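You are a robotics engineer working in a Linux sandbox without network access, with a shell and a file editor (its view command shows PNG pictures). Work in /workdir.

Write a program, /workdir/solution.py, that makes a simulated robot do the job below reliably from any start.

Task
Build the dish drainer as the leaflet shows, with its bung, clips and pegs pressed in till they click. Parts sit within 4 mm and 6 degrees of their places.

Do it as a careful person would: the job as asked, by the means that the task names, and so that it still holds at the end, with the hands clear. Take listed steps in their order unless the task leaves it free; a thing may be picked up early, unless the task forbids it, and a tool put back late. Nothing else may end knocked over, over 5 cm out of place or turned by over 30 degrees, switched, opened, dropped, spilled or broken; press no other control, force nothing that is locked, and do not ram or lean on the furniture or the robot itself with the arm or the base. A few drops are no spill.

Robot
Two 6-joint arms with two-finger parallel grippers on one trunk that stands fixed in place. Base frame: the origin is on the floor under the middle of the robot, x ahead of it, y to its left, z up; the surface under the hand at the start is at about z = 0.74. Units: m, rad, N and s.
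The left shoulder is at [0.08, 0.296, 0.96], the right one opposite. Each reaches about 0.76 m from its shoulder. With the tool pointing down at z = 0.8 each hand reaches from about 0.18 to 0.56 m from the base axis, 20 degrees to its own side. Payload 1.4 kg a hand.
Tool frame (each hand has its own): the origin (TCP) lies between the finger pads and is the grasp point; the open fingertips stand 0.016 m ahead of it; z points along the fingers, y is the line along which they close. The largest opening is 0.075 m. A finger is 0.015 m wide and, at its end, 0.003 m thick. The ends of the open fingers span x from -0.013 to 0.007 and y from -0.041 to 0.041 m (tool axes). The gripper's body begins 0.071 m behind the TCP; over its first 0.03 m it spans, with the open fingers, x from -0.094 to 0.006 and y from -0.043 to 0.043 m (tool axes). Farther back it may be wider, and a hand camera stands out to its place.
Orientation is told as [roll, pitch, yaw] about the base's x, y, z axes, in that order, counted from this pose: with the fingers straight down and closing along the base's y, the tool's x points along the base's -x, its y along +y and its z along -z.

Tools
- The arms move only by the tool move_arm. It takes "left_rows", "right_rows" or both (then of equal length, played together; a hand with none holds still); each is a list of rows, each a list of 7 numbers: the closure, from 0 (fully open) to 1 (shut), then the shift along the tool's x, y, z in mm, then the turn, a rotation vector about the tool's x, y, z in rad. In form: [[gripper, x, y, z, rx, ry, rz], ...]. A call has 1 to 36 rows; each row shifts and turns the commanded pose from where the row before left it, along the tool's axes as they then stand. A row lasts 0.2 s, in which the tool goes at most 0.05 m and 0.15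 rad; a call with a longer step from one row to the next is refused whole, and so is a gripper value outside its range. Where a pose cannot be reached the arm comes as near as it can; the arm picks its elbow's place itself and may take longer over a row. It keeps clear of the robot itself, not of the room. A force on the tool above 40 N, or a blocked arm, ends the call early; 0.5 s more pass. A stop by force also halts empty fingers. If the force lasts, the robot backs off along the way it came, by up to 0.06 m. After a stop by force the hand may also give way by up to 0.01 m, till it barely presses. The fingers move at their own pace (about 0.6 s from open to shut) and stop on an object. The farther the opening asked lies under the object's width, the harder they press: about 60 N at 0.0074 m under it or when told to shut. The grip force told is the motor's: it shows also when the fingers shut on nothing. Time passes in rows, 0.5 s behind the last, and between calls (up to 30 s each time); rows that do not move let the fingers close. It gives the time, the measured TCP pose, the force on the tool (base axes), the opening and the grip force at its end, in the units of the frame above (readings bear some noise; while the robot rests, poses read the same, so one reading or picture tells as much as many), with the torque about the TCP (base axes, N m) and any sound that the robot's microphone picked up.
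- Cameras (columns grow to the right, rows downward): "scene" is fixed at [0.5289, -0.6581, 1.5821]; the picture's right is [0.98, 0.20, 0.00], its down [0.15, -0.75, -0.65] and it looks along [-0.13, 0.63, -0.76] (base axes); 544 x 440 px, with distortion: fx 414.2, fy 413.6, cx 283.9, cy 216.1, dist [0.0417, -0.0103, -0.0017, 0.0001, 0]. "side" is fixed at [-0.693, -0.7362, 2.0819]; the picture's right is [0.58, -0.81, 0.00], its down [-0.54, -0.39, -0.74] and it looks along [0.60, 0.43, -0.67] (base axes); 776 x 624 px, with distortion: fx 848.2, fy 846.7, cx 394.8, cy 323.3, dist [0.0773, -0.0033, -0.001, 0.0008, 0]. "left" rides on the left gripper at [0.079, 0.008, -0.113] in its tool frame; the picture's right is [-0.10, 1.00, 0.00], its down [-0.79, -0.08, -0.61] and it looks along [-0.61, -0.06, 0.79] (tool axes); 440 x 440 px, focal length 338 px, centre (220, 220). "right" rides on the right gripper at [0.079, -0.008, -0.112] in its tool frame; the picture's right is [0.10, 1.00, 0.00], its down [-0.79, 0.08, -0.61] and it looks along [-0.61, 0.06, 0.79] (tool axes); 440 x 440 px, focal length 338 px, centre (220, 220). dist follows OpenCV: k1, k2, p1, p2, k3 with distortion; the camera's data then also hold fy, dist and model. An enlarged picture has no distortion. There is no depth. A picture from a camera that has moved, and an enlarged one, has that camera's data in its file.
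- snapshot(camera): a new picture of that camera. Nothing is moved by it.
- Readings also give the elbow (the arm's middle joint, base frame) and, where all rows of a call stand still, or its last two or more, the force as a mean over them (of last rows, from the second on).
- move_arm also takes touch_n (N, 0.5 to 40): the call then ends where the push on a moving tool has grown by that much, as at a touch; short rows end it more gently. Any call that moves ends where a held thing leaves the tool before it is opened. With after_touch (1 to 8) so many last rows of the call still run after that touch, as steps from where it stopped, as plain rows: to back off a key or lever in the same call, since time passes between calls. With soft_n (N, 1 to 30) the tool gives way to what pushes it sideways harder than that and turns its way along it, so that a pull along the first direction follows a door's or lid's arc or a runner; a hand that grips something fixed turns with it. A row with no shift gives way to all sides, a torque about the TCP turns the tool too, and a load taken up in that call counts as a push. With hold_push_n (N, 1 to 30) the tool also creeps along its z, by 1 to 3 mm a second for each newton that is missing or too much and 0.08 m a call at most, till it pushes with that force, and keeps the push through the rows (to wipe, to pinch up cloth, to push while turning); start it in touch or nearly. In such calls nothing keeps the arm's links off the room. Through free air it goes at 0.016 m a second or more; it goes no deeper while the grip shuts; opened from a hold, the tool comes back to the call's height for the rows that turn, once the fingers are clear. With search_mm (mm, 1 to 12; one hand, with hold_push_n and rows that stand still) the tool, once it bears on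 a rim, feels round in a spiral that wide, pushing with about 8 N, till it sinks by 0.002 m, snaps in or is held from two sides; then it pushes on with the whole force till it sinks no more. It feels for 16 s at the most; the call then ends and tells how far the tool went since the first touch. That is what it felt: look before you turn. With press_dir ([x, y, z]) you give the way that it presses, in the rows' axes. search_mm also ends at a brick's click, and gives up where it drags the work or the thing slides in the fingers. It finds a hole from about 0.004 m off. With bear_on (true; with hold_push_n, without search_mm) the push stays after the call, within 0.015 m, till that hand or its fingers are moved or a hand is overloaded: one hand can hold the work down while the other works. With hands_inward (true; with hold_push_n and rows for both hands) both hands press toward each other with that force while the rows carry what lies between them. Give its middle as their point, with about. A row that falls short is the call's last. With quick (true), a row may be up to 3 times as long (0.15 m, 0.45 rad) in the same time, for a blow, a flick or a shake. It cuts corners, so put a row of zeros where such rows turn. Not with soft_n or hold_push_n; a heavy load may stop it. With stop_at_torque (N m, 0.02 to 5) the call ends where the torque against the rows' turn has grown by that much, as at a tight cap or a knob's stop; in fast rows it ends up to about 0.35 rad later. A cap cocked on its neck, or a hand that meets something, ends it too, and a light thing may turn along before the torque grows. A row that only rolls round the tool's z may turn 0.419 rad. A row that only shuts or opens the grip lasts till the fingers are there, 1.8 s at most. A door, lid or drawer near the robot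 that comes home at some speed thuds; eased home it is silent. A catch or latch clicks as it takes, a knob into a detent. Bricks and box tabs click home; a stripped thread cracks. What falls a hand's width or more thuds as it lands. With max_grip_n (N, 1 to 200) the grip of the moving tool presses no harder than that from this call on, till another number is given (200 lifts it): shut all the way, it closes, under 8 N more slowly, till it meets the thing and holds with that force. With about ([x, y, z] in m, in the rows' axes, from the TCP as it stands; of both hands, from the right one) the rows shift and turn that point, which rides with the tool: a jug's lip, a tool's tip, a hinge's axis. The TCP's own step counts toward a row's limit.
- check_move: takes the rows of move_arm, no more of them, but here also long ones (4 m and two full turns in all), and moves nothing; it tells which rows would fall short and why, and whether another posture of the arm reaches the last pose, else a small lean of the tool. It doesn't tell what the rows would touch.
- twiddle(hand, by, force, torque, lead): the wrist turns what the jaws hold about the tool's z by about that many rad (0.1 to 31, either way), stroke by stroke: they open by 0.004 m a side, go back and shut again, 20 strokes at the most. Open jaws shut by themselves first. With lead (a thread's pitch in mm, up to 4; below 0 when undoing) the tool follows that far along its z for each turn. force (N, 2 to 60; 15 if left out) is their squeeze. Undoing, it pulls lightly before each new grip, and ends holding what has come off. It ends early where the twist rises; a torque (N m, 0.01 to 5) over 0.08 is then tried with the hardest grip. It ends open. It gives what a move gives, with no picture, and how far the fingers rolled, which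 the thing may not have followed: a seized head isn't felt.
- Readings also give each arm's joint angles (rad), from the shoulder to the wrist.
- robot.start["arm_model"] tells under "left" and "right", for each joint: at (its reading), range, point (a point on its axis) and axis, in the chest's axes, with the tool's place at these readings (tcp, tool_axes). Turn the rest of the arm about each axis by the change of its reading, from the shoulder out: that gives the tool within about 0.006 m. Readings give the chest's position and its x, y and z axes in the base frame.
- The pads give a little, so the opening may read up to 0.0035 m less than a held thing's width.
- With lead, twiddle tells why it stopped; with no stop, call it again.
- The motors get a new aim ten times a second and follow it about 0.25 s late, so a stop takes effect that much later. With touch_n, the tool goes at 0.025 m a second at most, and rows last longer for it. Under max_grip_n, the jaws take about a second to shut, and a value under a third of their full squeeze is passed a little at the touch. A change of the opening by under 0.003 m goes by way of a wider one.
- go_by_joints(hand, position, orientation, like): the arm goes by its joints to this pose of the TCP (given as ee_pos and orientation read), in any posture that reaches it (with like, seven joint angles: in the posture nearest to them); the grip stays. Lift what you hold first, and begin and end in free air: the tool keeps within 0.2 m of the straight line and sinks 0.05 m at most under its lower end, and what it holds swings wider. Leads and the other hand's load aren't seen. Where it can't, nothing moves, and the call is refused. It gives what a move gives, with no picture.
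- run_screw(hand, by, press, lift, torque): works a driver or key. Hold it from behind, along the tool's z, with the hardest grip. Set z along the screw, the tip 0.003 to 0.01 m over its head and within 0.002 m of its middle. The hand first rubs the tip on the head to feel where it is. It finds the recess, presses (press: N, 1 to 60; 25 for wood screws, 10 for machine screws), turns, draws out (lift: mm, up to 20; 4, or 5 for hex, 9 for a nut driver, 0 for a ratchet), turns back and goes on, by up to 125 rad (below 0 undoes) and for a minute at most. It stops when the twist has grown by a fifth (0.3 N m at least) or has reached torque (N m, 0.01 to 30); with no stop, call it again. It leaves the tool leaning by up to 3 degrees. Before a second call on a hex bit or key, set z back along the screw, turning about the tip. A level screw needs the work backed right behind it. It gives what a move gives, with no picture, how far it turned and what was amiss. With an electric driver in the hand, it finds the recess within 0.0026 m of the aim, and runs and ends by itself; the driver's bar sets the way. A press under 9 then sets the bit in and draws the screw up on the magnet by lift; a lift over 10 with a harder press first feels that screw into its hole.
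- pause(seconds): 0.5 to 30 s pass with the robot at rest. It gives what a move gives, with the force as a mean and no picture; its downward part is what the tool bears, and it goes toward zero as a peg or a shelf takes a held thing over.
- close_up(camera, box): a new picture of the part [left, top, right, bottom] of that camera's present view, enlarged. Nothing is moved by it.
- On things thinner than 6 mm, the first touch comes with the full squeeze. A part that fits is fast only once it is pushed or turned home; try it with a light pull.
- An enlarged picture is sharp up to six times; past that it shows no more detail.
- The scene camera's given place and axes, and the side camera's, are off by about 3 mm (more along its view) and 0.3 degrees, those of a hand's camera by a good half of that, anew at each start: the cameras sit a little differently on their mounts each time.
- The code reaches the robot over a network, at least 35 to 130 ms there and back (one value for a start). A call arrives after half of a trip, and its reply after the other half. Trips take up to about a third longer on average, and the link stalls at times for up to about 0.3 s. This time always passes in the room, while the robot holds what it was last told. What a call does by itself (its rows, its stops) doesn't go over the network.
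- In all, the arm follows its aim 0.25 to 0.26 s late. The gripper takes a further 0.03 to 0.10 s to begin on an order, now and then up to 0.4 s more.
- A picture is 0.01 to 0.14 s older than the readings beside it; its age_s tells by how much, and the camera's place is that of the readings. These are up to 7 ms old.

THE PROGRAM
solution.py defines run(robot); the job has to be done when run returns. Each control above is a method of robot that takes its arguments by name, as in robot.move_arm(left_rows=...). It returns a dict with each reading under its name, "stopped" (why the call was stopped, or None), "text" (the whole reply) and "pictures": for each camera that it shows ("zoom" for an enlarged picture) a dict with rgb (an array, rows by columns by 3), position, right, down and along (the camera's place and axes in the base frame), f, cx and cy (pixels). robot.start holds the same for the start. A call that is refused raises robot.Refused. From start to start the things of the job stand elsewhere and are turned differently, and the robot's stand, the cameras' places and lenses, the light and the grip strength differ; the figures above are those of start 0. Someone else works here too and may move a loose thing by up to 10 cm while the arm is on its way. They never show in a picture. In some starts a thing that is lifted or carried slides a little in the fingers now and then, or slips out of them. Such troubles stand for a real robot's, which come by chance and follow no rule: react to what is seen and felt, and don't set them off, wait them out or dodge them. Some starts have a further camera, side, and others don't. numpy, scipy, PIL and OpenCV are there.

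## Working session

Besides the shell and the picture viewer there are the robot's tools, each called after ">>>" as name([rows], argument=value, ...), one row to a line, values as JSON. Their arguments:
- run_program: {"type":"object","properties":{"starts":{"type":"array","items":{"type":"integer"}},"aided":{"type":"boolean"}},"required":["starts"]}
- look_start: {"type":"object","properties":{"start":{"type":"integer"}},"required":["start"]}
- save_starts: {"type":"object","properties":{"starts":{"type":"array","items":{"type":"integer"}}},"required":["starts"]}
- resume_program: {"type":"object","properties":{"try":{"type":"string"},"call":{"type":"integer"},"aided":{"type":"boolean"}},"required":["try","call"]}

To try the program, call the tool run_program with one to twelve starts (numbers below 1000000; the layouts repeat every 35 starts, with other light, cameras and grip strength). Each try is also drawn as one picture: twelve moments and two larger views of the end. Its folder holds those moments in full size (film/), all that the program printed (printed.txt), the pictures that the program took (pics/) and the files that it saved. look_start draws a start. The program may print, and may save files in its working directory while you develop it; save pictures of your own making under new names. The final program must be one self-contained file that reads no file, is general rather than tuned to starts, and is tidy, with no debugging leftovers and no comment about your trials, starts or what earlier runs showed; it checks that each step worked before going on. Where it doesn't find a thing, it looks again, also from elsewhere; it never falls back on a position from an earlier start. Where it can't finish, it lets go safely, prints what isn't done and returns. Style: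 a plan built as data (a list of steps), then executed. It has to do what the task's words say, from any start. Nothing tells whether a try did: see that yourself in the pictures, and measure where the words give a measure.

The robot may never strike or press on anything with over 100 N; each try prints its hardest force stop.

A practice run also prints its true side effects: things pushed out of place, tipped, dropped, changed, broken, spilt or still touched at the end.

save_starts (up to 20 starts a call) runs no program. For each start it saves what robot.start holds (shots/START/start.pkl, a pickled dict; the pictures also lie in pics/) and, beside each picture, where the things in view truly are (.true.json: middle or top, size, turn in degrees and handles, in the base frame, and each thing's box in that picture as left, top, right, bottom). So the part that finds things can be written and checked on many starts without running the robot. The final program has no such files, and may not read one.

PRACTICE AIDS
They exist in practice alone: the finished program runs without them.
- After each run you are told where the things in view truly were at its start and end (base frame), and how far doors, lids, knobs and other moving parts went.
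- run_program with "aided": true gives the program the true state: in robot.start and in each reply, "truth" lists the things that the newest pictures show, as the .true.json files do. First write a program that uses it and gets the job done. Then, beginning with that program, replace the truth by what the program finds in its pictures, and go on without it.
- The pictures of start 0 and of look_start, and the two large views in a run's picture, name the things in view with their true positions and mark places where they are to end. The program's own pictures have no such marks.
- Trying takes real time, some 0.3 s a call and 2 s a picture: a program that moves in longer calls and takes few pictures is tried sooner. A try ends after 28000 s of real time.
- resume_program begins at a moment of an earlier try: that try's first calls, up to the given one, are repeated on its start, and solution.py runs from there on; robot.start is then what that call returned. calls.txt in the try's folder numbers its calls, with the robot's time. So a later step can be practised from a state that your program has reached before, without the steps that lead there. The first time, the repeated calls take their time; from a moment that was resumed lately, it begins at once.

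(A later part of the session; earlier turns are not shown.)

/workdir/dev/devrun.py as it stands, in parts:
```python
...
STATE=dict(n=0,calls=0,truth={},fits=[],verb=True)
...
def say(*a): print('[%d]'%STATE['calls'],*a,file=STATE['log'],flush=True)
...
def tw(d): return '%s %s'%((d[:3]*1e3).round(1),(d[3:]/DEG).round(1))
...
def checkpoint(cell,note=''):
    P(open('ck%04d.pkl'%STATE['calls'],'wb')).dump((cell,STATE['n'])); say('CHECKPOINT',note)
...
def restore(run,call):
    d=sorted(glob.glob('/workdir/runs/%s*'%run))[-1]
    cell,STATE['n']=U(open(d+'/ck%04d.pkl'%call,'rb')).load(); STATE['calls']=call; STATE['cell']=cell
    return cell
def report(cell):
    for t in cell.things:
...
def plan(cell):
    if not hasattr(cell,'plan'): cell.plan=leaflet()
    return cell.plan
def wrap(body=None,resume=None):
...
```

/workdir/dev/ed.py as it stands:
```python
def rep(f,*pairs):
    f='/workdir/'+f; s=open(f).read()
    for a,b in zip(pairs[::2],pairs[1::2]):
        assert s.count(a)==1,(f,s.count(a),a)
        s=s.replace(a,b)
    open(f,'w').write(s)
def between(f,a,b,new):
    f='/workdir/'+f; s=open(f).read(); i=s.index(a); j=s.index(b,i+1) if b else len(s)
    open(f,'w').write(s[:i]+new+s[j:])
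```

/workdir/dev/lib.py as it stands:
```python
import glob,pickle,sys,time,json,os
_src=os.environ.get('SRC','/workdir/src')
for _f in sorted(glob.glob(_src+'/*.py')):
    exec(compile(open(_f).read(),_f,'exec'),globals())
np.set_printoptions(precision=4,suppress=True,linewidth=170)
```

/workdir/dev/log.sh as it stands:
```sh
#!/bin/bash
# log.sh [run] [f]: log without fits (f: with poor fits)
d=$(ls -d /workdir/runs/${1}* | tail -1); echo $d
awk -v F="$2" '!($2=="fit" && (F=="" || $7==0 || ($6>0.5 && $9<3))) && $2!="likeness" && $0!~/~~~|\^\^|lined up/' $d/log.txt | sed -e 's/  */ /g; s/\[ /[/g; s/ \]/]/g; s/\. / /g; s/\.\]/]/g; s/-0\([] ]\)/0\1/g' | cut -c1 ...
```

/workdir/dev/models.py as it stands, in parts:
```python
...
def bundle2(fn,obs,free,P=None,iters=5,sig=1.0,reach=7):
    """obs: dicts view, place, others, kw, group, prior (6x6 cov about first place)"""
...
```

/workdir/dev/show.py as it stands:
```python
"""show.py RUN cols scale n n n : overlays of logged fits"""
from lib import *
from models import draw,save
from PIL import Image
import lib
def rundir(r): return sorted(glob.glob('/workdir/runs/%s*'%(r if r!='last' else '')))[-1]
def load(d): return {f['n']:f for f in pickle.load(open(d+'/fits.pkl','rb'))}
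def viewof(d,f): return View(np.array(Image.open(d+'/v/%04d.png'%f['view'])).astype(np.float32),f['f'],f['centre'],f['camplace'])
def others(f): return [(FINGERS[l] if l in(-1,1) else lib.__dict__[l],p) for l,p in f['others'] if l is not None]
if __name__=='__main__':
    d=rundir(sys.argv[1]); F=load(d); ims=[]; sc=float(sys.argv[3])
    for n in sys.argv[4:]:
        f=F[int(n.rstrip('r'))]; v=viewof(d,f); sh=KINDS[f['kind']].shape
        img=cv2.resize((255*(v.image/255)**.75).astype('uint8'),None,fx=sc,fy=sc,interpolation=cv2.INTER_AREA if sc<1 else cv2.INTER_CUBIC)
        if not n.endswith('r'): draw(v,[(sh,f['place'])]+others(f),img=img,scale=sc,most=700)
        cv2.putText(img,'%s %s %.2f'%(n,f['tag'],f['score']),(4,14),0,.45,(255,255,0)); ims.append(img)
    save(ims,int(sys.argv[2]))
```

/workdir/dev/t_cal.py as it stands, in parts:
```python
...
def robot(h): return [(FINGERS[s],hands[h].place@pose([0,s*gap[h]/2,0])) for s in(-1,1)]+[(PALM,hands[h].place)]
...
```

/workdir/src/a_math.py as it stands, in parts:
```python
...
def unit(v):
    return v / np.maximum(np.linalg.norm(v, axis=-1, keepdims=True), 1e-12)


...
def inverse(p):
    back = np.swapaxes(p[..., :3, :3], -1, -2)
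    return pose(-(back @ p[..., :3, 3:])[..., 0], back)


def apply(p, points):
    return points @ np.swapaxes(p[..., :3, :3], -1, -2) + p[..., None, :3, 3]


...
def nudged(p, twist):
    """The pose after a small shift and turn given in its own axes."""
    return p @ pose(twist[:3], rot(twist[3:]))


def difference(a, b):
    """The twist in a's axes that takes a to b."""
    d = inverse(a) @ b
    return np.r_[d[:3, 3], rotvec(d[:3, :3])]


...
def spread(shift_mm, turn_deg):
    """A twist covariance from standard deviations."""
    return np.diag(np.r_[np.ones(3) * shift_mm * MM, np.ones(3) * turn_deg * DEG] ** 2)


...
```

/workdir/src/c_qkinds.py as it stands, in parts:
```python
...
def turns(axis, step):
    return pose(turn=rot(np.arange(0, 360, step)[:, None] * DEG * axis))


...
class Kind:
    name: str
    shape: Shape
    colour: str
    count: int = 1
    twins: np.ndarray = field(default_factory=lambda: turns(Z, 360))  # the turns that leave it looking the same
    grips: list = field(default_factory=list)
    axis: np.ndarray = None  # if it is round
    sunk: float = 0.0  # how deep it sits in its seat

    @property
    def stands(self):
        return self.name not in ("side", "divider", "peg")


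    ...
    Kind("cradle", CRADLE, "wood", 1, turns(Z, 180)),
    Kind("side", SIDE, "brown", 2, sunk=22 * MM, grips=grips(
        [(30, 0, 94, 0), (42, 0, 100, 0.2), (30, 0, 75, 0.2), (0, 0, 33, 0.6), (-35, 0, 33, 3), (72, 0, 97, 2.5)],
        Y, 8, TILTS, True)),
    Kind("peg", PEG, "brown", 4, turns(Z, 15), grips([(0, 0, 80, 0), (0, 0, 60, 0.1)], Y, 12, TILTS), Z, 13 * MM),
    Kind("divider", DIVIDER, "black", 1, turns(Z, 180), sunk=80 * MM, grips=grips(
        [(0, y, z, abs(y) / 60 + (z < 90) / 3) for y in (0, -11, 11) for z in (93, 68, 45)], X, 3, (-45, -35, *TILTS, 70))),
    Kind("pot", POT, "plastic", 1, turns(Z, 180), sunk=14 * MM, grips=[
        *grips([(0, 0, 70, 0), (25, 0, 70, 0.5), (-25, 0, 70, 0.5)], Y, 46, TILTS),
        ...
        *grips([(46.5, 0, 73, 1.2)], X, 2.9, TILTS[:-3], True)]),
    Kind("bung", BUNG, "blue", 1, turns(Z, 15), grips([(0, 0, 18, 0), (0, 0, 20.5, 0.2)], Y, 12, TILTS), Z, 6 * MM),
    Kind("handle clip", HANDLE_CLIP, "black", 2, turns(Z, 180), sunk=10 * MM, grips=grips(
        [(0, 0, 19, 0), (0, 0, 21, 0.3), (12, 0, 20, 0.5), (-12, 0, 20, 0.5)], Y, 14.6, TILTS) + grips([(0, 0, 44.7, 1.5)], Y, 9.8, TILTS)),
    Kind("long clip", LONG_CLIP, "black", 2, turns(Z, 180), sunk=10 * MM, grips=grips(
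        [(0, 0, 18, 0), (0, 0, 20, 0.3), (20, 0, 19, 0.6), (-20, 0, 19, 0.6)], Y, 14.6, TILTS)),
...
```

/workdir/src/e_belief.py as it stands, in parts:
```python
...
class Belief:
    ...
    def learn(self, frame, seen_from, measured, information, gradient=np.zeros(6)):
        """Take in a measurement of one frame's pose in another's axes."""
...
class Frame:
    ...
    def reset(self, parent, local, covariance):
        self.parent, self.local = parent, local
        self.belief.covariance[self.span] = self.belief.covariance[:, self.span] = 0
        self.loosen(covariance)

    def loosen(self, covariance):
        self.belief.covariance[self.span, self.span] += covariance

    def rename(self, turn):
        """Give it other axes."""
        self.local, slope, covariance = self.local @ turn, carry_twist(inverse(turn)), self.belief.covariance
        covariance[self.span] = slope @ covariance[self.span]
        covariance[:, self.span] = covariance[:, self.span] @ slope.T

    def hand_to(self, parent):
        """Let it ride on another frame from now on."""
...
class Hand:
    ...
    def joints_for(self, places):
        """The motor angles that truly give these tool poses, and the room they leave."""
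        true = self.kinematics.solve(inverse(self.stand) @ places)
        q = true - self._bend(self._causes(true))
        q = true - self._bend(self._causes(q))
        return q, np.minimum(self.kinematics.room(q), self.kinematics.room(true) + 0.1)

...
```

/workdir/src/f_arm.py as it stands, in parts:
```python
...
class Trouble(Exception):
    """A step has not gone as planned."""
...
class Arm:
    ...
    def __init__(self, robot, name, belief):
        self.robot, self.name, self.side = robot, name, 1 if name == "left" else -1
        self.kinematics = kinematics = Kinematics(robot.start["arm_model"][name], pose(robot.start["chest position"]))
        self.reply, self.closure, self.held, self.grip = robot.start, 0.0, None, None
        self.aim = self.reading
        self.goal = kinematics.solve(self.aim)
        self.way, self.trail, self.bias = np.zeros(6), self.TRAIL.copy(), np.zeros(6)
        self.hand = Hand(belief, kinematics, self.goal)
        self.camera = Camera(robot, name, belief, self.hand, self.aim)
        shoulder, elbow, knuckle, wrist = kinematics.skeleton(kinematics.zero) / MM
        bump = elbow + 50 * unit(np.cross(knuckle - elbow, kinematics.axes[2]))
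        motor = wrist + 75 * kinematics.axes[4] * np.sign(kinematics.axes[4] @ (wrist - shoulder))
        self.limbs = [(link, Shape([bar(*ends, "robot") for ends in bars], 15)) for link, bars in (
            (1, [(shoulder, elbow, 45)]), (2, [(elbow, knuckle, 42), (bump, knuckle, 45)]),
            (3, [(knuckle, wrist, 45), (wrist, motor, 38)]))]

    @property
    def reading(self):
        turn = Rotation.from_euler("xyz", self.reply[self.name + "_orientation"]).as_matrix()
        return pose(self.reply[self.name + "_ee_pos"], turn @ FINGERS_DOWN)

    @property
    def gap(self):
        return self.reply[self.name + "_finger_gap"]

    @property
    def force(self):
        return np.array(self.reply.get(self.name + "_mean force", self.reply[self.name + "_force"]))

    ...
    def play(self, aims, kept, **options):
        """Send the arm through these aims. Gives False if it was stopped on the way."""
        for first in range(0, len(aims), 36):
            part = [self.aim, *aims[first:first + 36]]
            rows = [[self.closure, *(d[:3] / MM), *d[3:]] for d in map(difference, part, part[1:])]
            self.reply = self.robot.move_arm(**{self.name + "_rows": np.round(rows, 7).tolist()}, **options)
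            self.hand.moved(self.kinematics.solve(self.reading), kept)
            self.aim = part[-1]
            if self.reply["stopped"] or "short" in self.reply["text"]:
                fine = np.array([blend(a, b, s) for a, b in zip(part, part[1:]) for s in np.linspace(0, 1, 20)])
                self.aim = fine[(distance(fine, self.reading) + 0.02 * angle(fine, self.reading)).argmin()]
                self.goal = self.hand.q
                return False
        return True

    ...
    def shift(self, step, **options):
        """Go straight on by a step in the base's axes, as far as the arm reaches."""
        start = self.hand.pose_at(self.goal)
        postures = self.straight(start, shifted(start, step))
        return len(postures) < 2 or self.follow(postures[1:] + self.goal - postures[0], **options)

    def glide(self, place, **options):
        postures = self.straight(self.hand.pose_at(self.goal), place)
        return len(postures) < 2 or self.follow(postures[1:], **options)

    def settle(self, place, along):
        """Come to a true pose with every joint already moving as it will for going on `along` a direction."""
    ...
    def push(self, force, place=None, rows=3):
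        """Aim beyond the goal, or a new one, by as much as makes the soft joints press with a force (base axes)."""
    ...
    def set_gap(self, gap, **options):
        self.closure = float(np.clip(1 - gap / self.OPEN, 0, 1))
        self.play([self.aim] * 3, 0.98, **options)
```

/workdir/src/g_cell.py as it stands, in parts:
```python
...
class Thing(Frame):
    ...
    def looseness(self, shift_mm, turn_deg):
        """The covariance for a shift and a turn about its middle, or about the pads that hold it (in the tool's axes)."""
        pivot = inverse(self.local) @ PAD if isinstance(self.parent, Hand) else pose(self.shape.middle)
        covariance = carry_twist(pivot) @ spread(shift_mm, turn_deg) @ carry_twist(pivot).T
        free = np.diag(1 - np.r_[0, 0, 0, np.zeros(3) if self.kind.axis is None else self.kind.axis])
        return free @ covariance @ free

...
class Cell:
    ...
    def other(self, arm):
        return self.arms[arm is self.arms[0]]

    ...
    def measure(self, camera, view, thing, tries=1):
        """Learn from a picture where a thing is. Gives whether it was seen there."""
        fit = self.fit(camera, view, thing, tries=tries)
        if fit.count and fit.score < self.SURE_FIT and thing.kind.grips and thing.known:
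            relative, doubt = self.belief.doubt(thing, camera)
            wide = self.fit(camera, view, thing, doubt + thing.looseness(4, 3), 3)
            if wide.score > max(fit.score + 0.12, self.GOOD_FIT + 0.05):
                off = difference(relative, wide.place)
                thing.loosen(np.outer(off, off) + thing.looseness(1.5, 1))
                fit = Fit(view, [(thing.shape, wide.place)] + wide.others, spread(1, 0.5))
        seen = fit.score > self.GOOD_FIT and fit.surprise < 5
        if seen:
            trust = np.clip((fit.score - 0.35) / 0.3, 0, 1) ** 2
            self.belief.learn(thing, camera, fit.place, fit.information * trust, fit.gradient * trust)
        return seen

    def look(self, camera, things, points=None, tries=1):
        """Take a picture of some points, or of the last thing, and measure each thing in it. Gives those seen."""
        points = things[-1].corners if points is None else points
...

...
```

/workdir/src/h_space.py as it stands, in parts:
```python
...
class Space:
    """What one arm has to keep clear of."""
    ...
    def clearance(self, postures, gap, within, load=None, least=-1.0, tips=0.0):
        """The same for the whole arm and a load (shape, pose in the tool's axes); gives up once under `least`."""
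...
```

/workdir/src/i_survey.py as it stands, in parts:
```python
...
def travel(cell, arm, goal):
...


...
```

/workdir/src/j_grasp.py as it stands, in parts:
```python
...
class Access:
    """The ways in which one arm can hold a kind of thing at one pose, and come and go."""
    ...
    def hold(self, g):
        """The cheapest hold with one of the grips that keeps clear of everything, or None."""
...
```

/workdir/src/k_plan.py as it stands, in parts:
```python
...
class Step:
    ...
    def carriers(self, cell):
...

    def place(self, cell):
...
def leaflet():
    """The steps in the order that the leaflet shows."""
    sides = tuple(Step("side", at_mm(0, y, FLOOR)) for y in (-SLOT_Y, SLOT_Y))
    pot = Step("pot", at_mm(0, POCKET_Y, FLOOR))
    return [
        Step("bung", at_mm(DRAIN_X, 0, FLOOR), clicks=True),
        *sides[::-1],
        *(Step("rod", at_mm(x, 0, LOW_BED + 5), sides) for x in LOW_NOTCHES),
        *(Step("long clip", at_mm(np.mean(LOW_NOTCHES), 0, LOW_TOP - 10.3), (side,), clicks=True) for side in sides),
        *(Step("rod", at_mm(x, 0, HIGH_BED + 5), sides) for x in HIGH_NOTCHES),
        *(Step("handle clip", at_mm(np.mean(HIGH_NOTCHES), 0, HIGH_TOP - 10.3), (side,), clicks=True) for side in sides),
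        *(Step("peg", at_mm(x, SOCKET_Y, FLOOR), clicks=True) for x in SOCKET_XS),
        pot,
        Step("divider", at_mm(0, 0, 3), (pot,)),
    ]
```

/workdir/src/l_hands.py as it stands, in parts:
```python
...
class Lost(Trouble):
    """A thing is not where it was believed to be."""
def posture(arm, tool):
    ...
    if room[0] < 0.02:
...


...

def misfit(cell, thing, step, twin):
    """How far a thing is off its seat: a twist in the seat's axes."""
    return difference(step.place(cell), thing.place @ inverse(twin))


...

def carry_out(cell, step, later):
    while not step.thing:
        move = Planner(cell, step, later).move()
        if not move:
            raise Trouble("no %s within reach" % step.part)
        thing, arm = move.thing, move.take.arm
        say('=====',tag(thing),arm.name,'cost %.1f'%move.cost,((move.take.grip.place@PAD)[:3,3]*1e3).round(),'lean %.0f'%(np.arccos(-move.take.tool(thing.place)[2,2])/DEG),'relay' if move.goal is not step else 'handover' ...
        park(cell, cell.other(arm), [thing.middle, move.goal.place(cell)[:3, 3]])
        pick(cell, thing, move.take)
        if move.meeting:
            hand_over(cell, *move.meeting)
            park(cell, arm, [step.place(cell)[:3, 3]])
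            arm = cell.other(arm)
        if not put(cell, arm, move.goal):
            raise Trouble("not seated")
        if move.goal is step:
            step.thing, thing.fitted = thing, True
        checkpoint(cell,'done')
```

```bash
cd /workdir/dev && python3 - <<'EOF'
from ed import *
rep('src/f_arm.py','''    @property
    def clicked(self):
        return any(sound in self.reply["text"].partition("heard:")[2] for sound in ("snap", "click"))

''','','''            self.aim = part[-1]
''','''            self.aim = part[-1]
            self.clicked |= any(sound in self.reply["text"].partition("heard:")[2] for sound in ("snap", "click"))
''','self.reply, self.closure, self.held, self.grip = robot.start, 0.0, None, None','self.reply, self.closure, self.held, self.grip, self.clicked = robot.start, 0.0, None, None, False')
rep('src/c_qkinds.py','''    sunk: float = 0.0  # how deep it sits in its seat
''','''    sunk: float = 0.0  # how deep it sits in its seat
    slant: tuple = (0, 0)  # tilts (degrees) that dip its foot into the seat along x and y; below 0 if it straddles
''','sunk=22 * MM,','sunk=20 * MM, slant=(1.2, 8),','Z, 13 * MM)','Z, 13 * MM, (8, 8))','sunk=80 * MM,','sunk=81 * MM, slant=(10, 5),',
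'sunk=14 * MM,','sunk=14 * MM, slant=(2, 4),','Z, 6 * MM)','Z, 6 * MM, (6, 6))',
'HANDLE_CLIP, "black", 2, turns(Z, 180), sunk=10 * MM,','HANDLE_CLIP, "black", 2, turns(Z, 180), sunk=9 * MM, slant=(0, -12),',
'LONG_CLIP, "black", 2, turns(Z, 180), sunk=10 * MM,','LONG_CLIP, "black", 2, turns(Z, 180), sunk=9 * MM, slant=(0, -12),')
rep('src/k_plan.py','LOW_TOP - 10.3','LOW_TOP - 9','HIGH_TOP - 10.3','HIGH_TOP - 9')
rep('src/g_cell.py','thing.kind.grips and thing.known:','thing.kind.grips and thing.known and not thing.fitted:')
between('src/l_hands.py','def misfit(','def carry_out(','''class Placing:
    """Puts the part that an arm holds into a step's seat."""

    def __init__(self, cell, arm, step):
        self.cell, self.arm, self.step, self.thing, self.kind = cell, arm, step, arm.held, arm.held.kind
        grip = replace(arm.grip, place=inverse(self.thing.local))
        self.hold = Access(Space(cell, arm, [cell.other(arm)]), self.kind, step.place(cell), [grip]).hold(0)
        if not self.hold:
            raise Trouble("no way to seat the %s as it is held" % self.kind.name)

    def st(self,n): say(n,tw(self.misfit),'F',self.arm.force)

    def tool(self, height, twist=np.zeros(6)):
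        """The tool's pose with the part above its seat, and shifted and tilted by a twist."""
        return nudged(self.step.place(self.cell), twist + np.r_[Z * height, 0, 0, 0]) @ self.hold.twin @ inverse(self.thing.local)

    @property
    def misfit(self):
        """How far the part is off its seat: a twist in the seat's axes."""
        return difference(self.step.place(self.cell), self.thing.place @ inverse(self.hold.twin))

    def watch(self, sure=0.45 * MM):
        """Measure the part and what is to carry it, with one camera after another till both are known well enough."""
        cell, step, thing, seen = self.cell, self.step, self.thing, False
        points = np.vstack([thing.corners, apply(step.place(cell), thing.shape.frame)])
        points = np.vstack([points + d * 0.04 for d in (X, -X, Y, -Y)])
        witnesses = [] if step.on_table else list(dict.fromkeys([cell.tray, *step.carriers(cell)]))
        if self.arm.held:
            thing.loosen(thing.looseness(np.array([0.6, 0.05, 0.6]), np.array([0.1, 0.6, 0.1])))
        for camera in (self.arm.camera, *cell.cameras):
            seen |= thing in cell.look(camera, witnesses + [thing], points)
            doubt = max(np.diag(cell.belief.doubt(thing, carrier)[1])[:2].max() for carrier in step.carriers(cell))
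            if seen and (np.sqrt(doubt) < sure or step.on_table or camera is not self.arm.camera):
                break
        return seen

    def line_up(self, twist, within):
        """Bring the part to just above its seat, judged by the cameras."""
        for attempt in range(4):
            self.arm.settle(self.tool(self.step.depth + 7 * MM, twist), -Z)
            if not self.watch():
                raise Lost("the %s has moved in the fingers" % self.kind.name)
            self.st('line up')
            if abs(self.misfit - twist)[:2].max() < within + 0.2 * MM * attempt:
                break

    def drop_in(self):
        self.line_up(np.zeros(6), 3 * MM if self.step.on_table else 0.7 * MM)
        self.arm.shift(-Z * self.misfit[2], pace=4 * MM, kept=0.9, learn=0)
        self.arm.push(-Z * 4)

    def slant_in(self):
        """Let one edge dip in first, draw it against the seat's wall, and right the part there."""
        arm, depth, (along, across) = self.arm, self.step.depth, self.kind.slant
        ways = [unit(np.array([x * abs(np.sign(along)), y, 0])) for x in (-1, 1) for y in (-1, 1)]
        twists = [np.r_[-1.7 * MM * way, np.sign(way[[1, 0]]) * [-across * DEG, along * DEG], 0] for way in ways]
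        postures, room = arm.hand.joints_for(np.array([self.tool(depth, twist) for twist in twists]))
        clear = Space(self.cell, arm).clearance(postures, arm.gap, 8 * MM)
        best = np.argmax(np.minimum(room / 0.15, clear / (8 * MM)) + 0.01 * room)
        twist, draw = twists[best], self.step.place(self.cell)[:3, :3] @ ways[best]
        self.line_up(twist, 1.0 * MM)
        arm.glide(self.tool(depth - MM, twist), pace=3 * MM, kept=0.9, learn=0)
        arm.push(-Z * 2); self.st('rest')
        arm.push(draw * 4 - Z * 2, self.tool(depth - MM, twist * [0, 0, 0, 1, 1, 1]), 5); self.st('drawn')
        arm.push(draw * 3 - Z * 3, self.tool(depth - 3 * MM), 6); self.st('righted')
        arm.push(-Z * 4, self.tool(0), 4 + int(depth / (6 * MM)))

    def seat(self):
        """Gives whether the part has gone home."""
        arm, step = self.arm, self.step
        travel(self.cell, arm, posture(arm, self.tool(step.depth + 20 * MM)))
        arm.clicked, straddles = False, min(self.kind.slant) < 0 and not step.on_table
        for attempt in range(4):
            self.thing.loosen(self.thing.looseness(0.3, 0.3))
            self.watch(sure=0)
            checkpoint(self.cell,'lined up')
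            self.slant_in() if straddles or (attempt and any(self.kind.slant)) else self.drop_in()
            self.st('down')
            for force in (8, 12, 16, 21, 27) if step.clicks else ():
                if arm.clicked or (force > 8 and self.misfit[2] > max(step.depth - 4 * MM, 4.5 * MM)):
                    break
                arm.push(-Z * force); self.st('push %d'%force)
            home = arm.clicked if step.clicks else self.misfit[2] < 3.5 * MM
            arm.push(-Z * 0.5, rows=4)
            if home:
                return True
            arm.glide(self.tool(step.depth + 12 * MM), pace=6 * MM, learn=0)
        return False

    def let_go(self):
        """Gives whether the part is then seen in its seat."""
        cell, arm, thing, step = self.cell, self.arm, self.thing, self.step
        arm.set_gap(self.hold.opening)
        arm.held = None
        thing.reset(step.carriers(cell)[0], inverse(step.carriers(cell)[0].place) @ step.place(cell) @ self.hold.twin, np.zeros((6, 6)))
        thing.loosen(thing.looseness(2, 2))
        arm.shift(-self.hold.way(arm.hand.place) * Access.HOVER, pace=8 * MM, learn=0)
        seen = self.watch(sure=0); self.st('left')
        off = self.misfit
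        thing.rename(inverse(self.hold.twin))
        thing.hand_to(cell.table if step.on_table else cell.tray)
        return seen and np.linalg.norm(off[:3]) < 3.5 * MM


def put(cell, arm, step):
    placing = Placing(cell, arm, step)
    if not placing.seat():
        raise Trouble("does not go in")
    if not placing.let_go():
        return False
    if not step.on_table:
        play = spread(np.array([0.5, 1.5 if step.part == "rod" else 0.4, 0.4]), np.array([1, 0.2, 0.3]))
        carrier = step.carriers(cell)[0]
        cell.belief.learn(placing.thing, carrier, inverse(carrier.place) @ step.place(cell), np.linalg.inv(play))
    return True


''')
rep('dev/devrun.py','''STATE['calls']=call; STATE['cell']=cell''','''STATE['calls']=call; STATE['cell']=cell
    for a in cell.arms: a.__dict__.setdefault('clicked',False)
    for a,b in zip(getattr(cell,'plan',()),leaflet()): a.seat=b.seat''')
EOF
cat > ../solution.py <<'EOF'
import sys; sys.path.insert(0,'/workdir/dev')
from devrun import *
@wrap(resume=('015',300))
def run(cell):
    PL=plan(cell)
    for s in PL[1:3]: s.thing.reset(cell.tray,s.seat,spread(np.array([.5,.4,.4]),np.array([1,.2,.3])))
    for i,step in enumerate(PL): carry_out(cell,step,PL[i+1:])
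EOF
```

```text
(no output)
```

>>> resume_program(try="runs/015_start0", call=300)

```text
start 0: the program ran to its end; ended at 601 s after 98 calls; force stops 0; side effects: dr strip0 is still touched; picture: runs/018_start0/film.png
truly, at the start (base frame, m): rack side middle [0.535, -0.256, 0.808], turned -94.0 degrees; rack side middle [0.53, -0.321, 0.808], turned -94.0 degrees; rack rod middle [0.28, 0.392, 0.761], turned -81.0 degrees; rack rod middle [0.319, 0.398, 0.761], turned -81.0 degrees; rack rod middle [0.359, 0.404, 0.761], turned -81.0 degrees; rack rod middle [0.397, 0.41, 0.761], turned -81.0 degrees; rack rod middle [0.438, 0.416, 0.761], turned -81.0 degrees; rack rod middle [0.566, 0.386, 0.746], turned -91.0 degrees; rack rod middle [0.517, 0.428, 0.761], turned -81.0 degrees; cutlery pot middle [0.343, -0.243, 0.79], turned -28.0 degrees; pot divider middle [0.366, -0.37, 0.798], turned -94.0 degrees; drain bung middle [0.3, -0.131, 0.752], turned -123.0 degrees; long clip middle [0.249, 0.167, 0.749], turned 33.0 degrees; handle clip middle [0.328, 0.103, 0.765], turned 0.0 degrees; long clip middle [0.246, 0.001, 0.749], turned -12.0 degrees; handle clip middle [0.311, 0.016, 0.765], turned -3.0 degrees
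truly, at the end (base frame, m): rack side middle [0.46, -0.07, 0.805], turned -90.0 degrees; rack side middle [0.461, 0.142, 0.805], turned -90.0 degrees; rack rod middle [0.28, 0.392, 0.761], turned -81.0 degrees; rack rod middle [0.41, 0.035, 0.787], turned 90.0 degrees; rack rod middle [0.461, 0.035, 0.787], turned 90.0 degrees; rack rod middle [0.435, 0.035, 0.787], turned 90.0 degrees; rack rod middle [0.383, 0.035, 0.787], turned 90.0 degrees; rack rod middle [0.566, 0.386, 0.746], turned -91.0 degrees; rack rod middle [0.517, 0.428, 0.761], turned -81.0 degrees; cutlery pot middle [0.343, -0.243, 0.79], turned -28.0 degrees; pot divider middle [0.366, -0.37, 0.798], turned -94.0 degrees; drain bung middle [0.415, 0.035, 0.758], turned 87.0 degrees; long clip middle [0.42, 0.138, 0.814], turned 89.0 degrees; handle clip middle [0.328, 0.103, 0.765], turned 0.0 degrees; long clip middle [0.422, -0.07, 0.795], turned -90.0 degrees; handle clip middle [0.311, 0.016, 0.765], turned -3.0 degrees
lib.Trouble: does not go in
```

```bash
cd /workdir && dev/log.sh | grep -v "at grip\|closed gap\|in hand"
```

```text
/workdir/runs/018_start0
[300] ===== long_clip0 right cost 0.7 [0 0 18] lean 10 
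[315] line up [1.2 -4.2 16.5] [11.8 -0.1 -0.1] F [-0.2 -0.7 0.1]
[317] line up [0 -2.6 16] [12 0.1 0] F [-1.4 -1.9 0.5]
[319] rest [-1.2 -1.1 7.5] [11.7 0.4 -0.1] F [2.5 0 3]
[320] drawn [-2 3.9 5.6] [12.4 0.6 0] F [-3.3 -5.1 0.4]
[321] righted [-1.5 3.6 1] [0.3 0.6 0] F [-2.2 -3.7 1]
[322] >> ['heard: snap']
[322] down [-0.9 0 -0.8] [-0.5 0.3 -0.1] F [3.4 1.9 5.6]
[327] left [-0.1 -0.4 0.2] [-0.9 0.4 -0.1] F [0.6 -0.2 -1.4]
[327] CHECKPOINT done
[327] ===== long_clip1 left cost 0.8 [0 0 18] lean 0 
[342] line up [0.8 0.8 16] [11.9 -0.2 0.5] F [1 0 2]
[344] line up [0.6 -1.1 16.3] [12 0.2 -0.1] F [-0.3 0.4 0.4]
[346] rest [1.9 -0.8 13.7] [12.8 -0.6 0] F [1.3 -2.8 7.6]
[347] drawn [-1.5 13.6 13.5] [15.4 0 -0.9] F [-0.9 -1.9 2.9]
[348] righted [-3.9 3.2 11.6] [1.6 0.1 -1.6] F [-4.9 -1.5 6.1]
[349] down [-3.9 -0.1 11] [0.9 0.2 -1.3] F [-4 0.1 9.5]
[350] push 8 [-3.6 -0.1 9.7] [0.8 0.1 -1.2] F [-3.3 -0.7 14.6]
[356] line up [0.3 -0.1 15.5] [12.3 0.2 0.4] F [1.3 -1.5 1.3]
[358] line up [0.3 -1.8 15.7] [12 0.3 -0.2] F [0.4 0.1 0.4]
[360] rest [1.3 -1.5 12.2] [12.6 -0.5 0.2] F [1.3 -0.6 7.5]
[361] drawn [-2.4 11.1 12.8] [14.7 0.2 -1.1] F [0.6 -2 2.4]
[362] righted [-3.6 2.2 11.7] [1.4 0.1 -1.7] F [-0.1 -4.4 6]
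[363] down [-3.2 -1.4 10.8] [0.4 0 -1.4] F [-2.6 -1.5 9.6]
[364] push 8 [-3 -1.5 9.4] [0.7 -0.1 -1.1] F [-3.1 -1.2 14.9]
[370] line up [0 5.1 15.1] [-11.8 0.1 0.3] F [-1.8 1.1 -1.4]
[372] line up [-0.7 2.5 14.9] [-12 0.3 -0.1] F [-1.3 0.9 1.2]
[374] rest [0.5 0.7 13.4] [-12.5 -0.1 -0.3] F [-3.6 0.6 6]
[375] drawn [1.6 -16.7 13.7] [-14.7 -0.7 -0.3] F [-1.3 1.4 1.3]
[376] righted [2.2 -14.2 0.9] [-3 -0.4 0.4] F [-1.5 2.1 -0.2]
[377] down [2.9 -12.1 -0.1] [-2.5 -0.4 0.8] F [1.4 -0.9 4.5]
[378] push 8 [3.1 -11.6 -0.9] [-2.5 -0.6 0.9] F [2.2 -1.8 8.2]
[379] push 12 [3 -11.4 -1.7] [-2.4 -0.5 0.9] F [0.9 -2 11.2]
[380] push 16 [2.6 -11.8 -2.8] [-2.4 -0.5 0.8] F [-0.8 0 14.4]
[381] push 21 [2.9 -11.4 -3.7] [-2.4 -0.5 0.9] F [0.3 -1.8 20.1]
[382] push 27 [2 -11.4 -5.2] [-2.3 -0.3 0.8] F [0.9 -0.6 24.3]
[388] line up [0.5 -0.1 16] [12.3 0.2 0.3] F [-2 1.5 0.6]
[390] line up [0.2 -1.8 17.1] [11.9 0.1 -0.1] F [-0.1 0.3 1.1]
[392] rest [1.1 -1.8 12.8] [12.6 -0.4 0.1] F [-2.5 1.4 5.2]
[393] drawn [-2.5 16 12.8] [15.4 0.4 -0.8] F [-1.2 0.1 1]
[394] righted [-2.5 4 11.8] [1.8 -0.1 -1.5] F [0.7 -3.7 5]
[395] down [-2.6 0.4 10.4] [0.8 -0.1 -1] F [-6 -0.5 10.3]
[396] push 8 [-2.3 0.5 9.7] [0.9 -0.2 -1] F [-3.5 0.1 14.8]
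Traceback (most recent call last):
 File "/workdir/src/l_hands.py", line 196, in carry_out
 if not put(cell, arm, move.goal):
 File "/workdir/src/l_hands.py", line 173, in put
 raise Trouble("does not go in")
lib.Trouble: does not go in
[398] CHECKPOINT end
[398] real time 290 cpu 9
```

```bash
cd /workdir/dev && grep " fit " ../runs/018_start0/log.txt | awk '$1>="[334]" && $1<="[354]"' | sed 's/  */ /g' | cut -c1-90
```

```text
[334] fit 444 left long_clip1 0.84 500 sur 0.8 [-0.1 0.3 -0.3] [ 0.4 0.2 -0.1]
[337] fit 445 left long_clip1 0.87 500 sur 0.6 [-0.4 -0.2 0.3] [-0.4 0.1 -0.3]
[339] fit 446 left tray0 0.74 434 sur 1.1 [1. 0.8 0.2] [-0. -0.1 0.3]
[339] fit 447 left side1 0.65 127 sur 0.6 [-0.2 0.1 0. ] [-0.1 -0. -0.1]
[339] fit 448 left long_clip1 0.83 436 sur 0.5 [-0.2 0.1 0.3] [-0.1 0.3 0.1]
[340] fit 449 scene tray0 0.71 346 sur 0.7 [-0. -0. 0.] [0. 0. 0.]
[340] fit 450 scene side1 0.66 366 sur 1.8 [-0.3 0.1 0.5] [ 0. -0. -0.]
[340] fit 451 scene long_clip1 0.75 475 sur 1.7 [0. 0.1 0.4] [ 0. -0.4 0.1]
[342] fit 452 left tray0 0.68 386 sur 1.3 [-0.3 -1.8 0.3] [-0.2 -0.1 -0.1]
[342] fit 453 left side1 0.44 135 sur 1.9 [ 0.1 -0.3 0.2] [ 0.1 -0. 0.1]
[342] fit 454 left long_clip1 0.85 447 sur 0.5 [-0. -0. -0.1] [-0.1 0.2 -0. ]
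[344] fit 455 left tray0 0.68 389 sur 0.7 [-0.2 -0.4 0.1] [-0. -0. 0.]
[344] fit 456 left side1 0.40 127 sur 1.9 [ 0.1 -0.2 0.2] [ 0.1 -0.1 0.1]
[344] fit 457 left long_clip1 0.83 445 sur 0.3 [-0.1 -0. -0.1] [-0. 0.2 -0. ]
[353] fit 458 left tray0 0.71 436 sur 1.3 [1. 0.8 1. ] [-0. -0.1 0.2]
[353] fit 459 left side1 0.16 114 sur 0.3 [-0. -0. 0.1] [0. 0. 0.]
[353] fit 460 left long_clip1 0.82 437 sur 0.3 [-0.1 -0. 0.1] [-0. 0.2 0. ]
[354] fit 461 scene tray0 0.73 307 sur 0.3 [0. 0. 0.] [ 0. 0. -0.]
[354] fit 462 scene side1 0.26 323 sur 2.4 [ 0.2 0. -0. ] [-0. 0. 0.]
[354] fit 463 scene long_clip1 0.74 474 sur 2.0 [0.3 0.2 0. ] [ 0. -0.6 0.2]
```

```bash
cd /workdir/dev && python3 show.py 018 3 1 456r 451 462
```

```text
(no output)
```

View /workdir/pics/m.png

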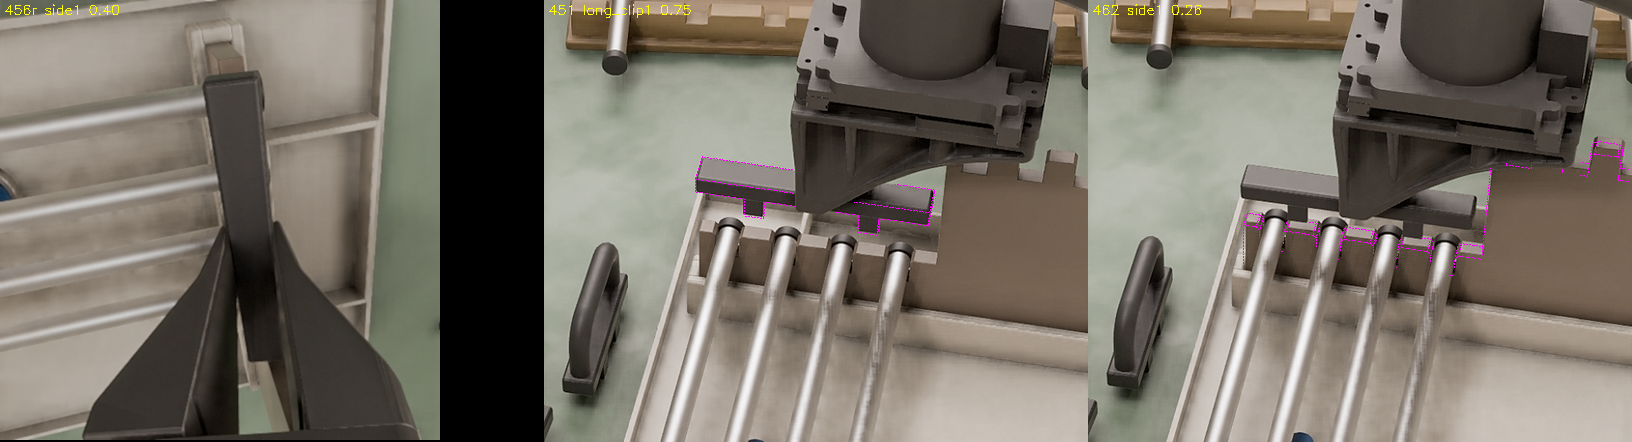

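```bash
cd /workdir/dev && sed -n '2,9p;59,88p;91,100p;116,126p' models.py | cut -c1-330; python3 -c "
import json,glob
for t in json.load(open(glob.glob('/workdir/shots/0/pics/*scene.true.json')[0]))['things']: print(t['name'],t.get('size'))" | sort -u
```

```text
def tray_shape(rim=11.5,rim_t=2.5,floor=4,slot_y=105,slot_l=182,slot_w=9,slot_t=3.5,slot_h=26,sock_y=-148,sock_p=50,sock_h=18,sock_d=20,sock_i=10,bung_x=-45,bung_y=0,bung_h=10,bung_d=30,bung_i=17,pock_y=149,pock_l=98,pock_w=48,pock_t=2.5,pock_h=13,W=210,L=350):
    s=[box(about(0,W),about(0,L),(0,floor),"plastic")]+walls((0,0),(W-2*rim_t,L-2*rim_t),rim_t,(floor,rim),"plastic")
    for y in (slot_y,-slot_y): s+=walls((0,y),(slot_l,slot_w),slot_t,(floor,slot_h),"plastic")
    for k in (-1.5,-.5,.5,1.5): s+=socket(k*sock_p,sock_y,(floor,sock_h),sock_d,sock_i,"plastic")
    s+=socket(bung_x,bung_y,(floor,bung_h),bung_d,bung_i,"plastic")
    s+=walls((0,pock_y),(pock_l,pock_w),pock_t,(floor,pock_h),"plastic")
    return Shape(s)
TABLE=Shape([box((-500,2000),(-1500,1500),(700,740),"table")])
def bundle2(fn,obs,free,P=None,iters=5,sig=1.0,reach=7):
    """obs: dicts view, place, others, kw, group, prior (6x6 cov about first place)"""
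    P=dict({k:v.default for k,v in inspect.signature(fn).parameters.items() if v.default is not inspect._empty},**(P or {}))
    P0=dict(P); n=len(free); groups=sorted({o.setdefault('group',100+i) for i,o in enumerate(obs)})
    for o in obs: o.setdefault('place0',o['place']); o.setdefault('kw',{}); o.setdefault('others',[])
    for it in range(iters):
        rows=[];cache={}
        for o in obs:
            key=str(o['kw'])
            if key not in cache:
                sh=fn(**dict(P,**o['kw'])); cache[key]=sh,[(fn(**dict(P,**o['kw'],**{k:P[k]+.01})).corners-sh.corners)/.01 for k in free]
            sh,D=cache[key]; o['shape']=sh
            e=Outline(o['view'],[(sh,o['place'])]+o['others'],1500); e.search(reach); en=sh.ends[e.edge]
            rows.append((e,np.array([((d[en[:,0]]*(1-e.share)+d[en[:,1]]*e.share)*e.pull).sum(1) for d in D]).T))
        x=np.zeros(n+6*len(groups))
        for blur in ([reach/2,reach/3,2,1.5] if it<iters-2 else [1.5,1.2,1,1]):
            H=np.diag(np.r_[np.ones(n)/sig**2,np.ones(6*len(groups))]); g=np.zeros(len(x)); g[:n]=[(P0[k]-P[k])/sig**2 for k in free]
            sc=[];done=set()
            for o,(e,Jp) in zip(obs,rows):
                i=groups.index(o['group']); J=np.c_[Jp,e.jacobian]; ix=np.r_[:n,n+6*i:n+6*i+6]
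                off,ag=e.match(J@x[ix],blur); w=ag*e.weight*.3
                H[np.ix_(ix,ix)]+=J.T*w@J; g[ix]+=J.T@(w*off); sc.append(ag@e.weight/e.weight.sum())
                if 'prior' in o and i not in done:
                    done.add(i); A=np.linalg.inv(o['prior']); H[np.ix_(ix[n:],ix[n:])]+=A; g[ix[n:]]-=A@difference(o['place0'],o['place'])
            x=np.linalg.solve(H,g)
        for j,k in enumerate(free): P[k]+=x[j]
        for o in obs: i=groups.index(o['group']); o['place']=nudged(o['place'],x[n+6*i:n+6*i+6])
    sd=np.sqrt(np.diag(np.linalg.inv(H)))
    print('scores',np.round(sc,2)); print(', '.join('%s=%.2f(%.2f)'%(k,P[k],sd[j]) for j,k in enumerate(free)))
    return P
def comb(x0,x1,notches,w,z0,z1,ch,t,col):
    out=[]; e=[x0]+[n+s*w/2 for n in notches for s in(-1,1)]+[x1]
    for a,b in zip(e[::2],e[1::2]):
        pr=[(a,z0),(b,z0),(a,z1-ch),(b,z1-ch),(a+ch*(a!=x0),z1),(b-ch*(b!=x1),z1)]
        out.append(Solid([(x,y,z) for x,z in pr for y in(-t/2,t/2)],col))
    return out
def side_shape(t=8,L=180,H=120,low=46,lowb=35,highb=109,hx=19,n0=-75,np_=25,h0=33,hp=23.5,w=11,ch=1.5):
    return Shape([box(about(0,L),about(0,t),(0,lowb),'brown'),box((hx,L/2),about(0,t),(lowb,highb),'brown')]+comb(-L/2,hx,[n0+k*np_ for k in range(4)],w,lowb,low,ch,t,'brown')+comb(hx,L/2,[h0+k*hp for k in range(3)],w,highb,H,ch,t,'brown'))
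def peg_shape(d=12,H=100,cd=16,c0=12,c1=16,tip=4,tipd=7,sd=8):
    return Shape([turned([(c1,d),(H-tip,d),(H,tipd)],'brown'),turned([(c0,cd),(c1,cd)],'brown'),turned([(0,sd),(c0,sd)],'brown')])
def clip_solids(L,W,leg,top,lx,lw,lg,lo):
    return [box(about(0,L),about(0,W),(leg,top),'black')]+[box(about(a*lx,lw),(b*lg/2,b*lo/2),(0,leg),'black') for a in(-1,1) for b in(-1,1)]
def long_shape(L=104,W=15,leg=10,top=18,lx=25,lw=9,lg=9,lo=15):
    return Shape(clip_solids(L,W,leg,top,lx,lw,lg,lo))
def handle_shape(L=72,W=15,leg=10,top=18,lx=12,lw=9,lg=9,lo=15,hd=10,hx=29,hz=45,hr=12):
    s=clip_solids(L,W,leg,top,lx,lw,lg,lo)
    path=[((hx,top),0)]+[((hx-hr+hr*np.cos(a),hz-hr+hr*np.sin(a)),a) for a in np.linspace(0,np.pi/2,4)]
    path+=[((-x,z),np.pi-a) for (x,z),a in path[::-1]]
    an=np.arange(12)[:,None]*np.pi/6
    rings=[np.array([x,0,z])+hd/2*(np.cos(an)*np.array([np.cos(a),0,np.sin(a)])+np.sin(an)*Y) for (x,z),a in path]
    return Shape(s+[Solid(np.vstack(p),'black') for p in zip(rings,rings[1:])])
cutlery pot [0.046, 0.096, 0.085]
drain bung [0.026, 0.026, 0.024]
handle clip [0.015, 0.072, 0.05]
long clip [0.015, 0.104, 0.018]
pot divider [0.039, 0.003, 0.1]
rack rod [0.231, 0.013, 0.013]
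rack side [0.008, 0.18, 0.12]
```

```bash
cd /workdir/dev && cat > refit.py <<'EOF'
from show import *
from models import *
def gather(kind,runs,N,least=.55,cams=None,test=lambda f:True):
    c=[]
    for r in runs:
        d=rundir(r); c+=[(d,f) for f in load(d).values() if f['kind']==kind and f['score']>least and (not cams or f['cam'] in cams) and test(f)]
    keep=[]
    while c and len(keep)<N:   # far-apart views
        def nov(f): return min([np.linalg.norm(inverse(f['place'])[:3,3]-inverse(g['place'])[:3,3])+.05*abs(np.log(f['f']/g['f'])) for _,g in keep]+[.2])+.1*f['score']
        i=int(np.argmax([nov(f) for _,f in c])); keep.append(c.pop(i))
    return [dict(view=viewof(d,f),place=f['place'],others=others(f),prior=spread(1.5,1),f=f) for d,f in keep]
EOF
cat > /tmp/r1.py <<'EOF'
import sys; sys.path.insert(0,'/workdir/dev')
from refit import *
R=['011_start0','011_start3','011_start10','013','014','015','018']
obs=gather('tray',R,26,.65,('left','right'))
P=dict(rim=11.2,rim_t=3,floor=3.5,slot_l=181.2,slot_w=9.1,slot_t=4.6,slot_h=24,sock_y=-147.1,sock_h=15.5,sock_d=19.5,sock_i=8.4,bung_h=8.5,bung_d=29.5,bung_i=16.5,pock_y=145.5,pock_l=97.5,pock_w=47.6,pock_t=2.8,pock_h=16.5,L=352.2)
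bundle2(tray_shape,obs,list(P)+['W','sock_p','bung_x'],P,iters=4,reach=5)
obs=gather('side',R,24,.6)
P=dict(low=49,lowb=36,highb=107,hx=18.4,n0=-77.2,np_=26.1,h0=30.3,hp=24,w=11,ch=1.6,t=8)
bundle2(side_shape,obs,list(P),P,iters=4,reach=5)
obs=gather('long clip',R,20,.6)
P=dict(W=14.6,leg=10.3,top=18,lx=25.6,lw=8.7,lg=8.8,lo=14.6)
bundle2(long_shape,obs,list(P),P,iters=4,reach=5)
EOF
time python3 /tmp/r1.py 2>&1 | grep -v "^ "
```

```text
scores [0.85 0.85 0.83 0.81 0.71 0.74 0.79 0.73 0.78 0.75 0.75 0.8  0.7  0.71 0.78 0.73 0.81 0.73 0.79 0.76 0.75 0.78 0.77 0.72 0.82 0.79]
rim=10.88(0.17), rim_t=2.99(0.03), floor=2.36(0.17), slot_l=181.24(0.20), slot_w=9.04(0.07), slot_t=4.67(0.05), slot_h=23.40(0.17), sock_y=-147.12(0.07), sock_h=15.08(0.18), sock_d=19.52(0.10), sock_i=8.61(0.09), bung_h=8.18(0.21), bung_d=29.69(0.19), bung_i=16.15(0.23), pock_y=145.10(0.07), pock_l=97.55(0.17), pock_w=47.69(0.12), pock_t=2.76(0.07), pock_h=16.59(0.19), L=352.26(0.15), W=210.01(0.16), sock_p=50.02(0.06), bung_x=-44.93(0.12)
scores [0.87 0.9  0.65 0.81 0.8  0.79 0.78 0.68 0.86 0.62 0.8  0.79 0.73 0.7  0.82 0.65 0.67 0.83 0.66 0.78 0.7  0.78 0.68 0.68]
low=49.38(0.17), lowb=36.41(0.20), highb=106.96(0.14), hx=18.16(0.08), n0=-77.01(0.08), np_=26.04(0.04), h0=30.20(0.12), hp=23.97(0.07), w=10.76(0.06), ch=1.56(0.07), t=7.57(0.04)
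scores [0.9  0.88 0.79 0.86 0.84 0.8  0.87 0.88 0.62 0.71 0.88 0.87 0.87 0.84 0.88 0.88 0.85 0.89 0.86 0.89]
W=14.48(0.03), leg=9.34(0.12), top=16.96(0.12), lx=26.00(0.05), lw=8.74(0.10), lg=10.10(0.65), lo=14.51(0.07)
real	0m20.160s
user	0m33.206s
sys	0m0.451s
```

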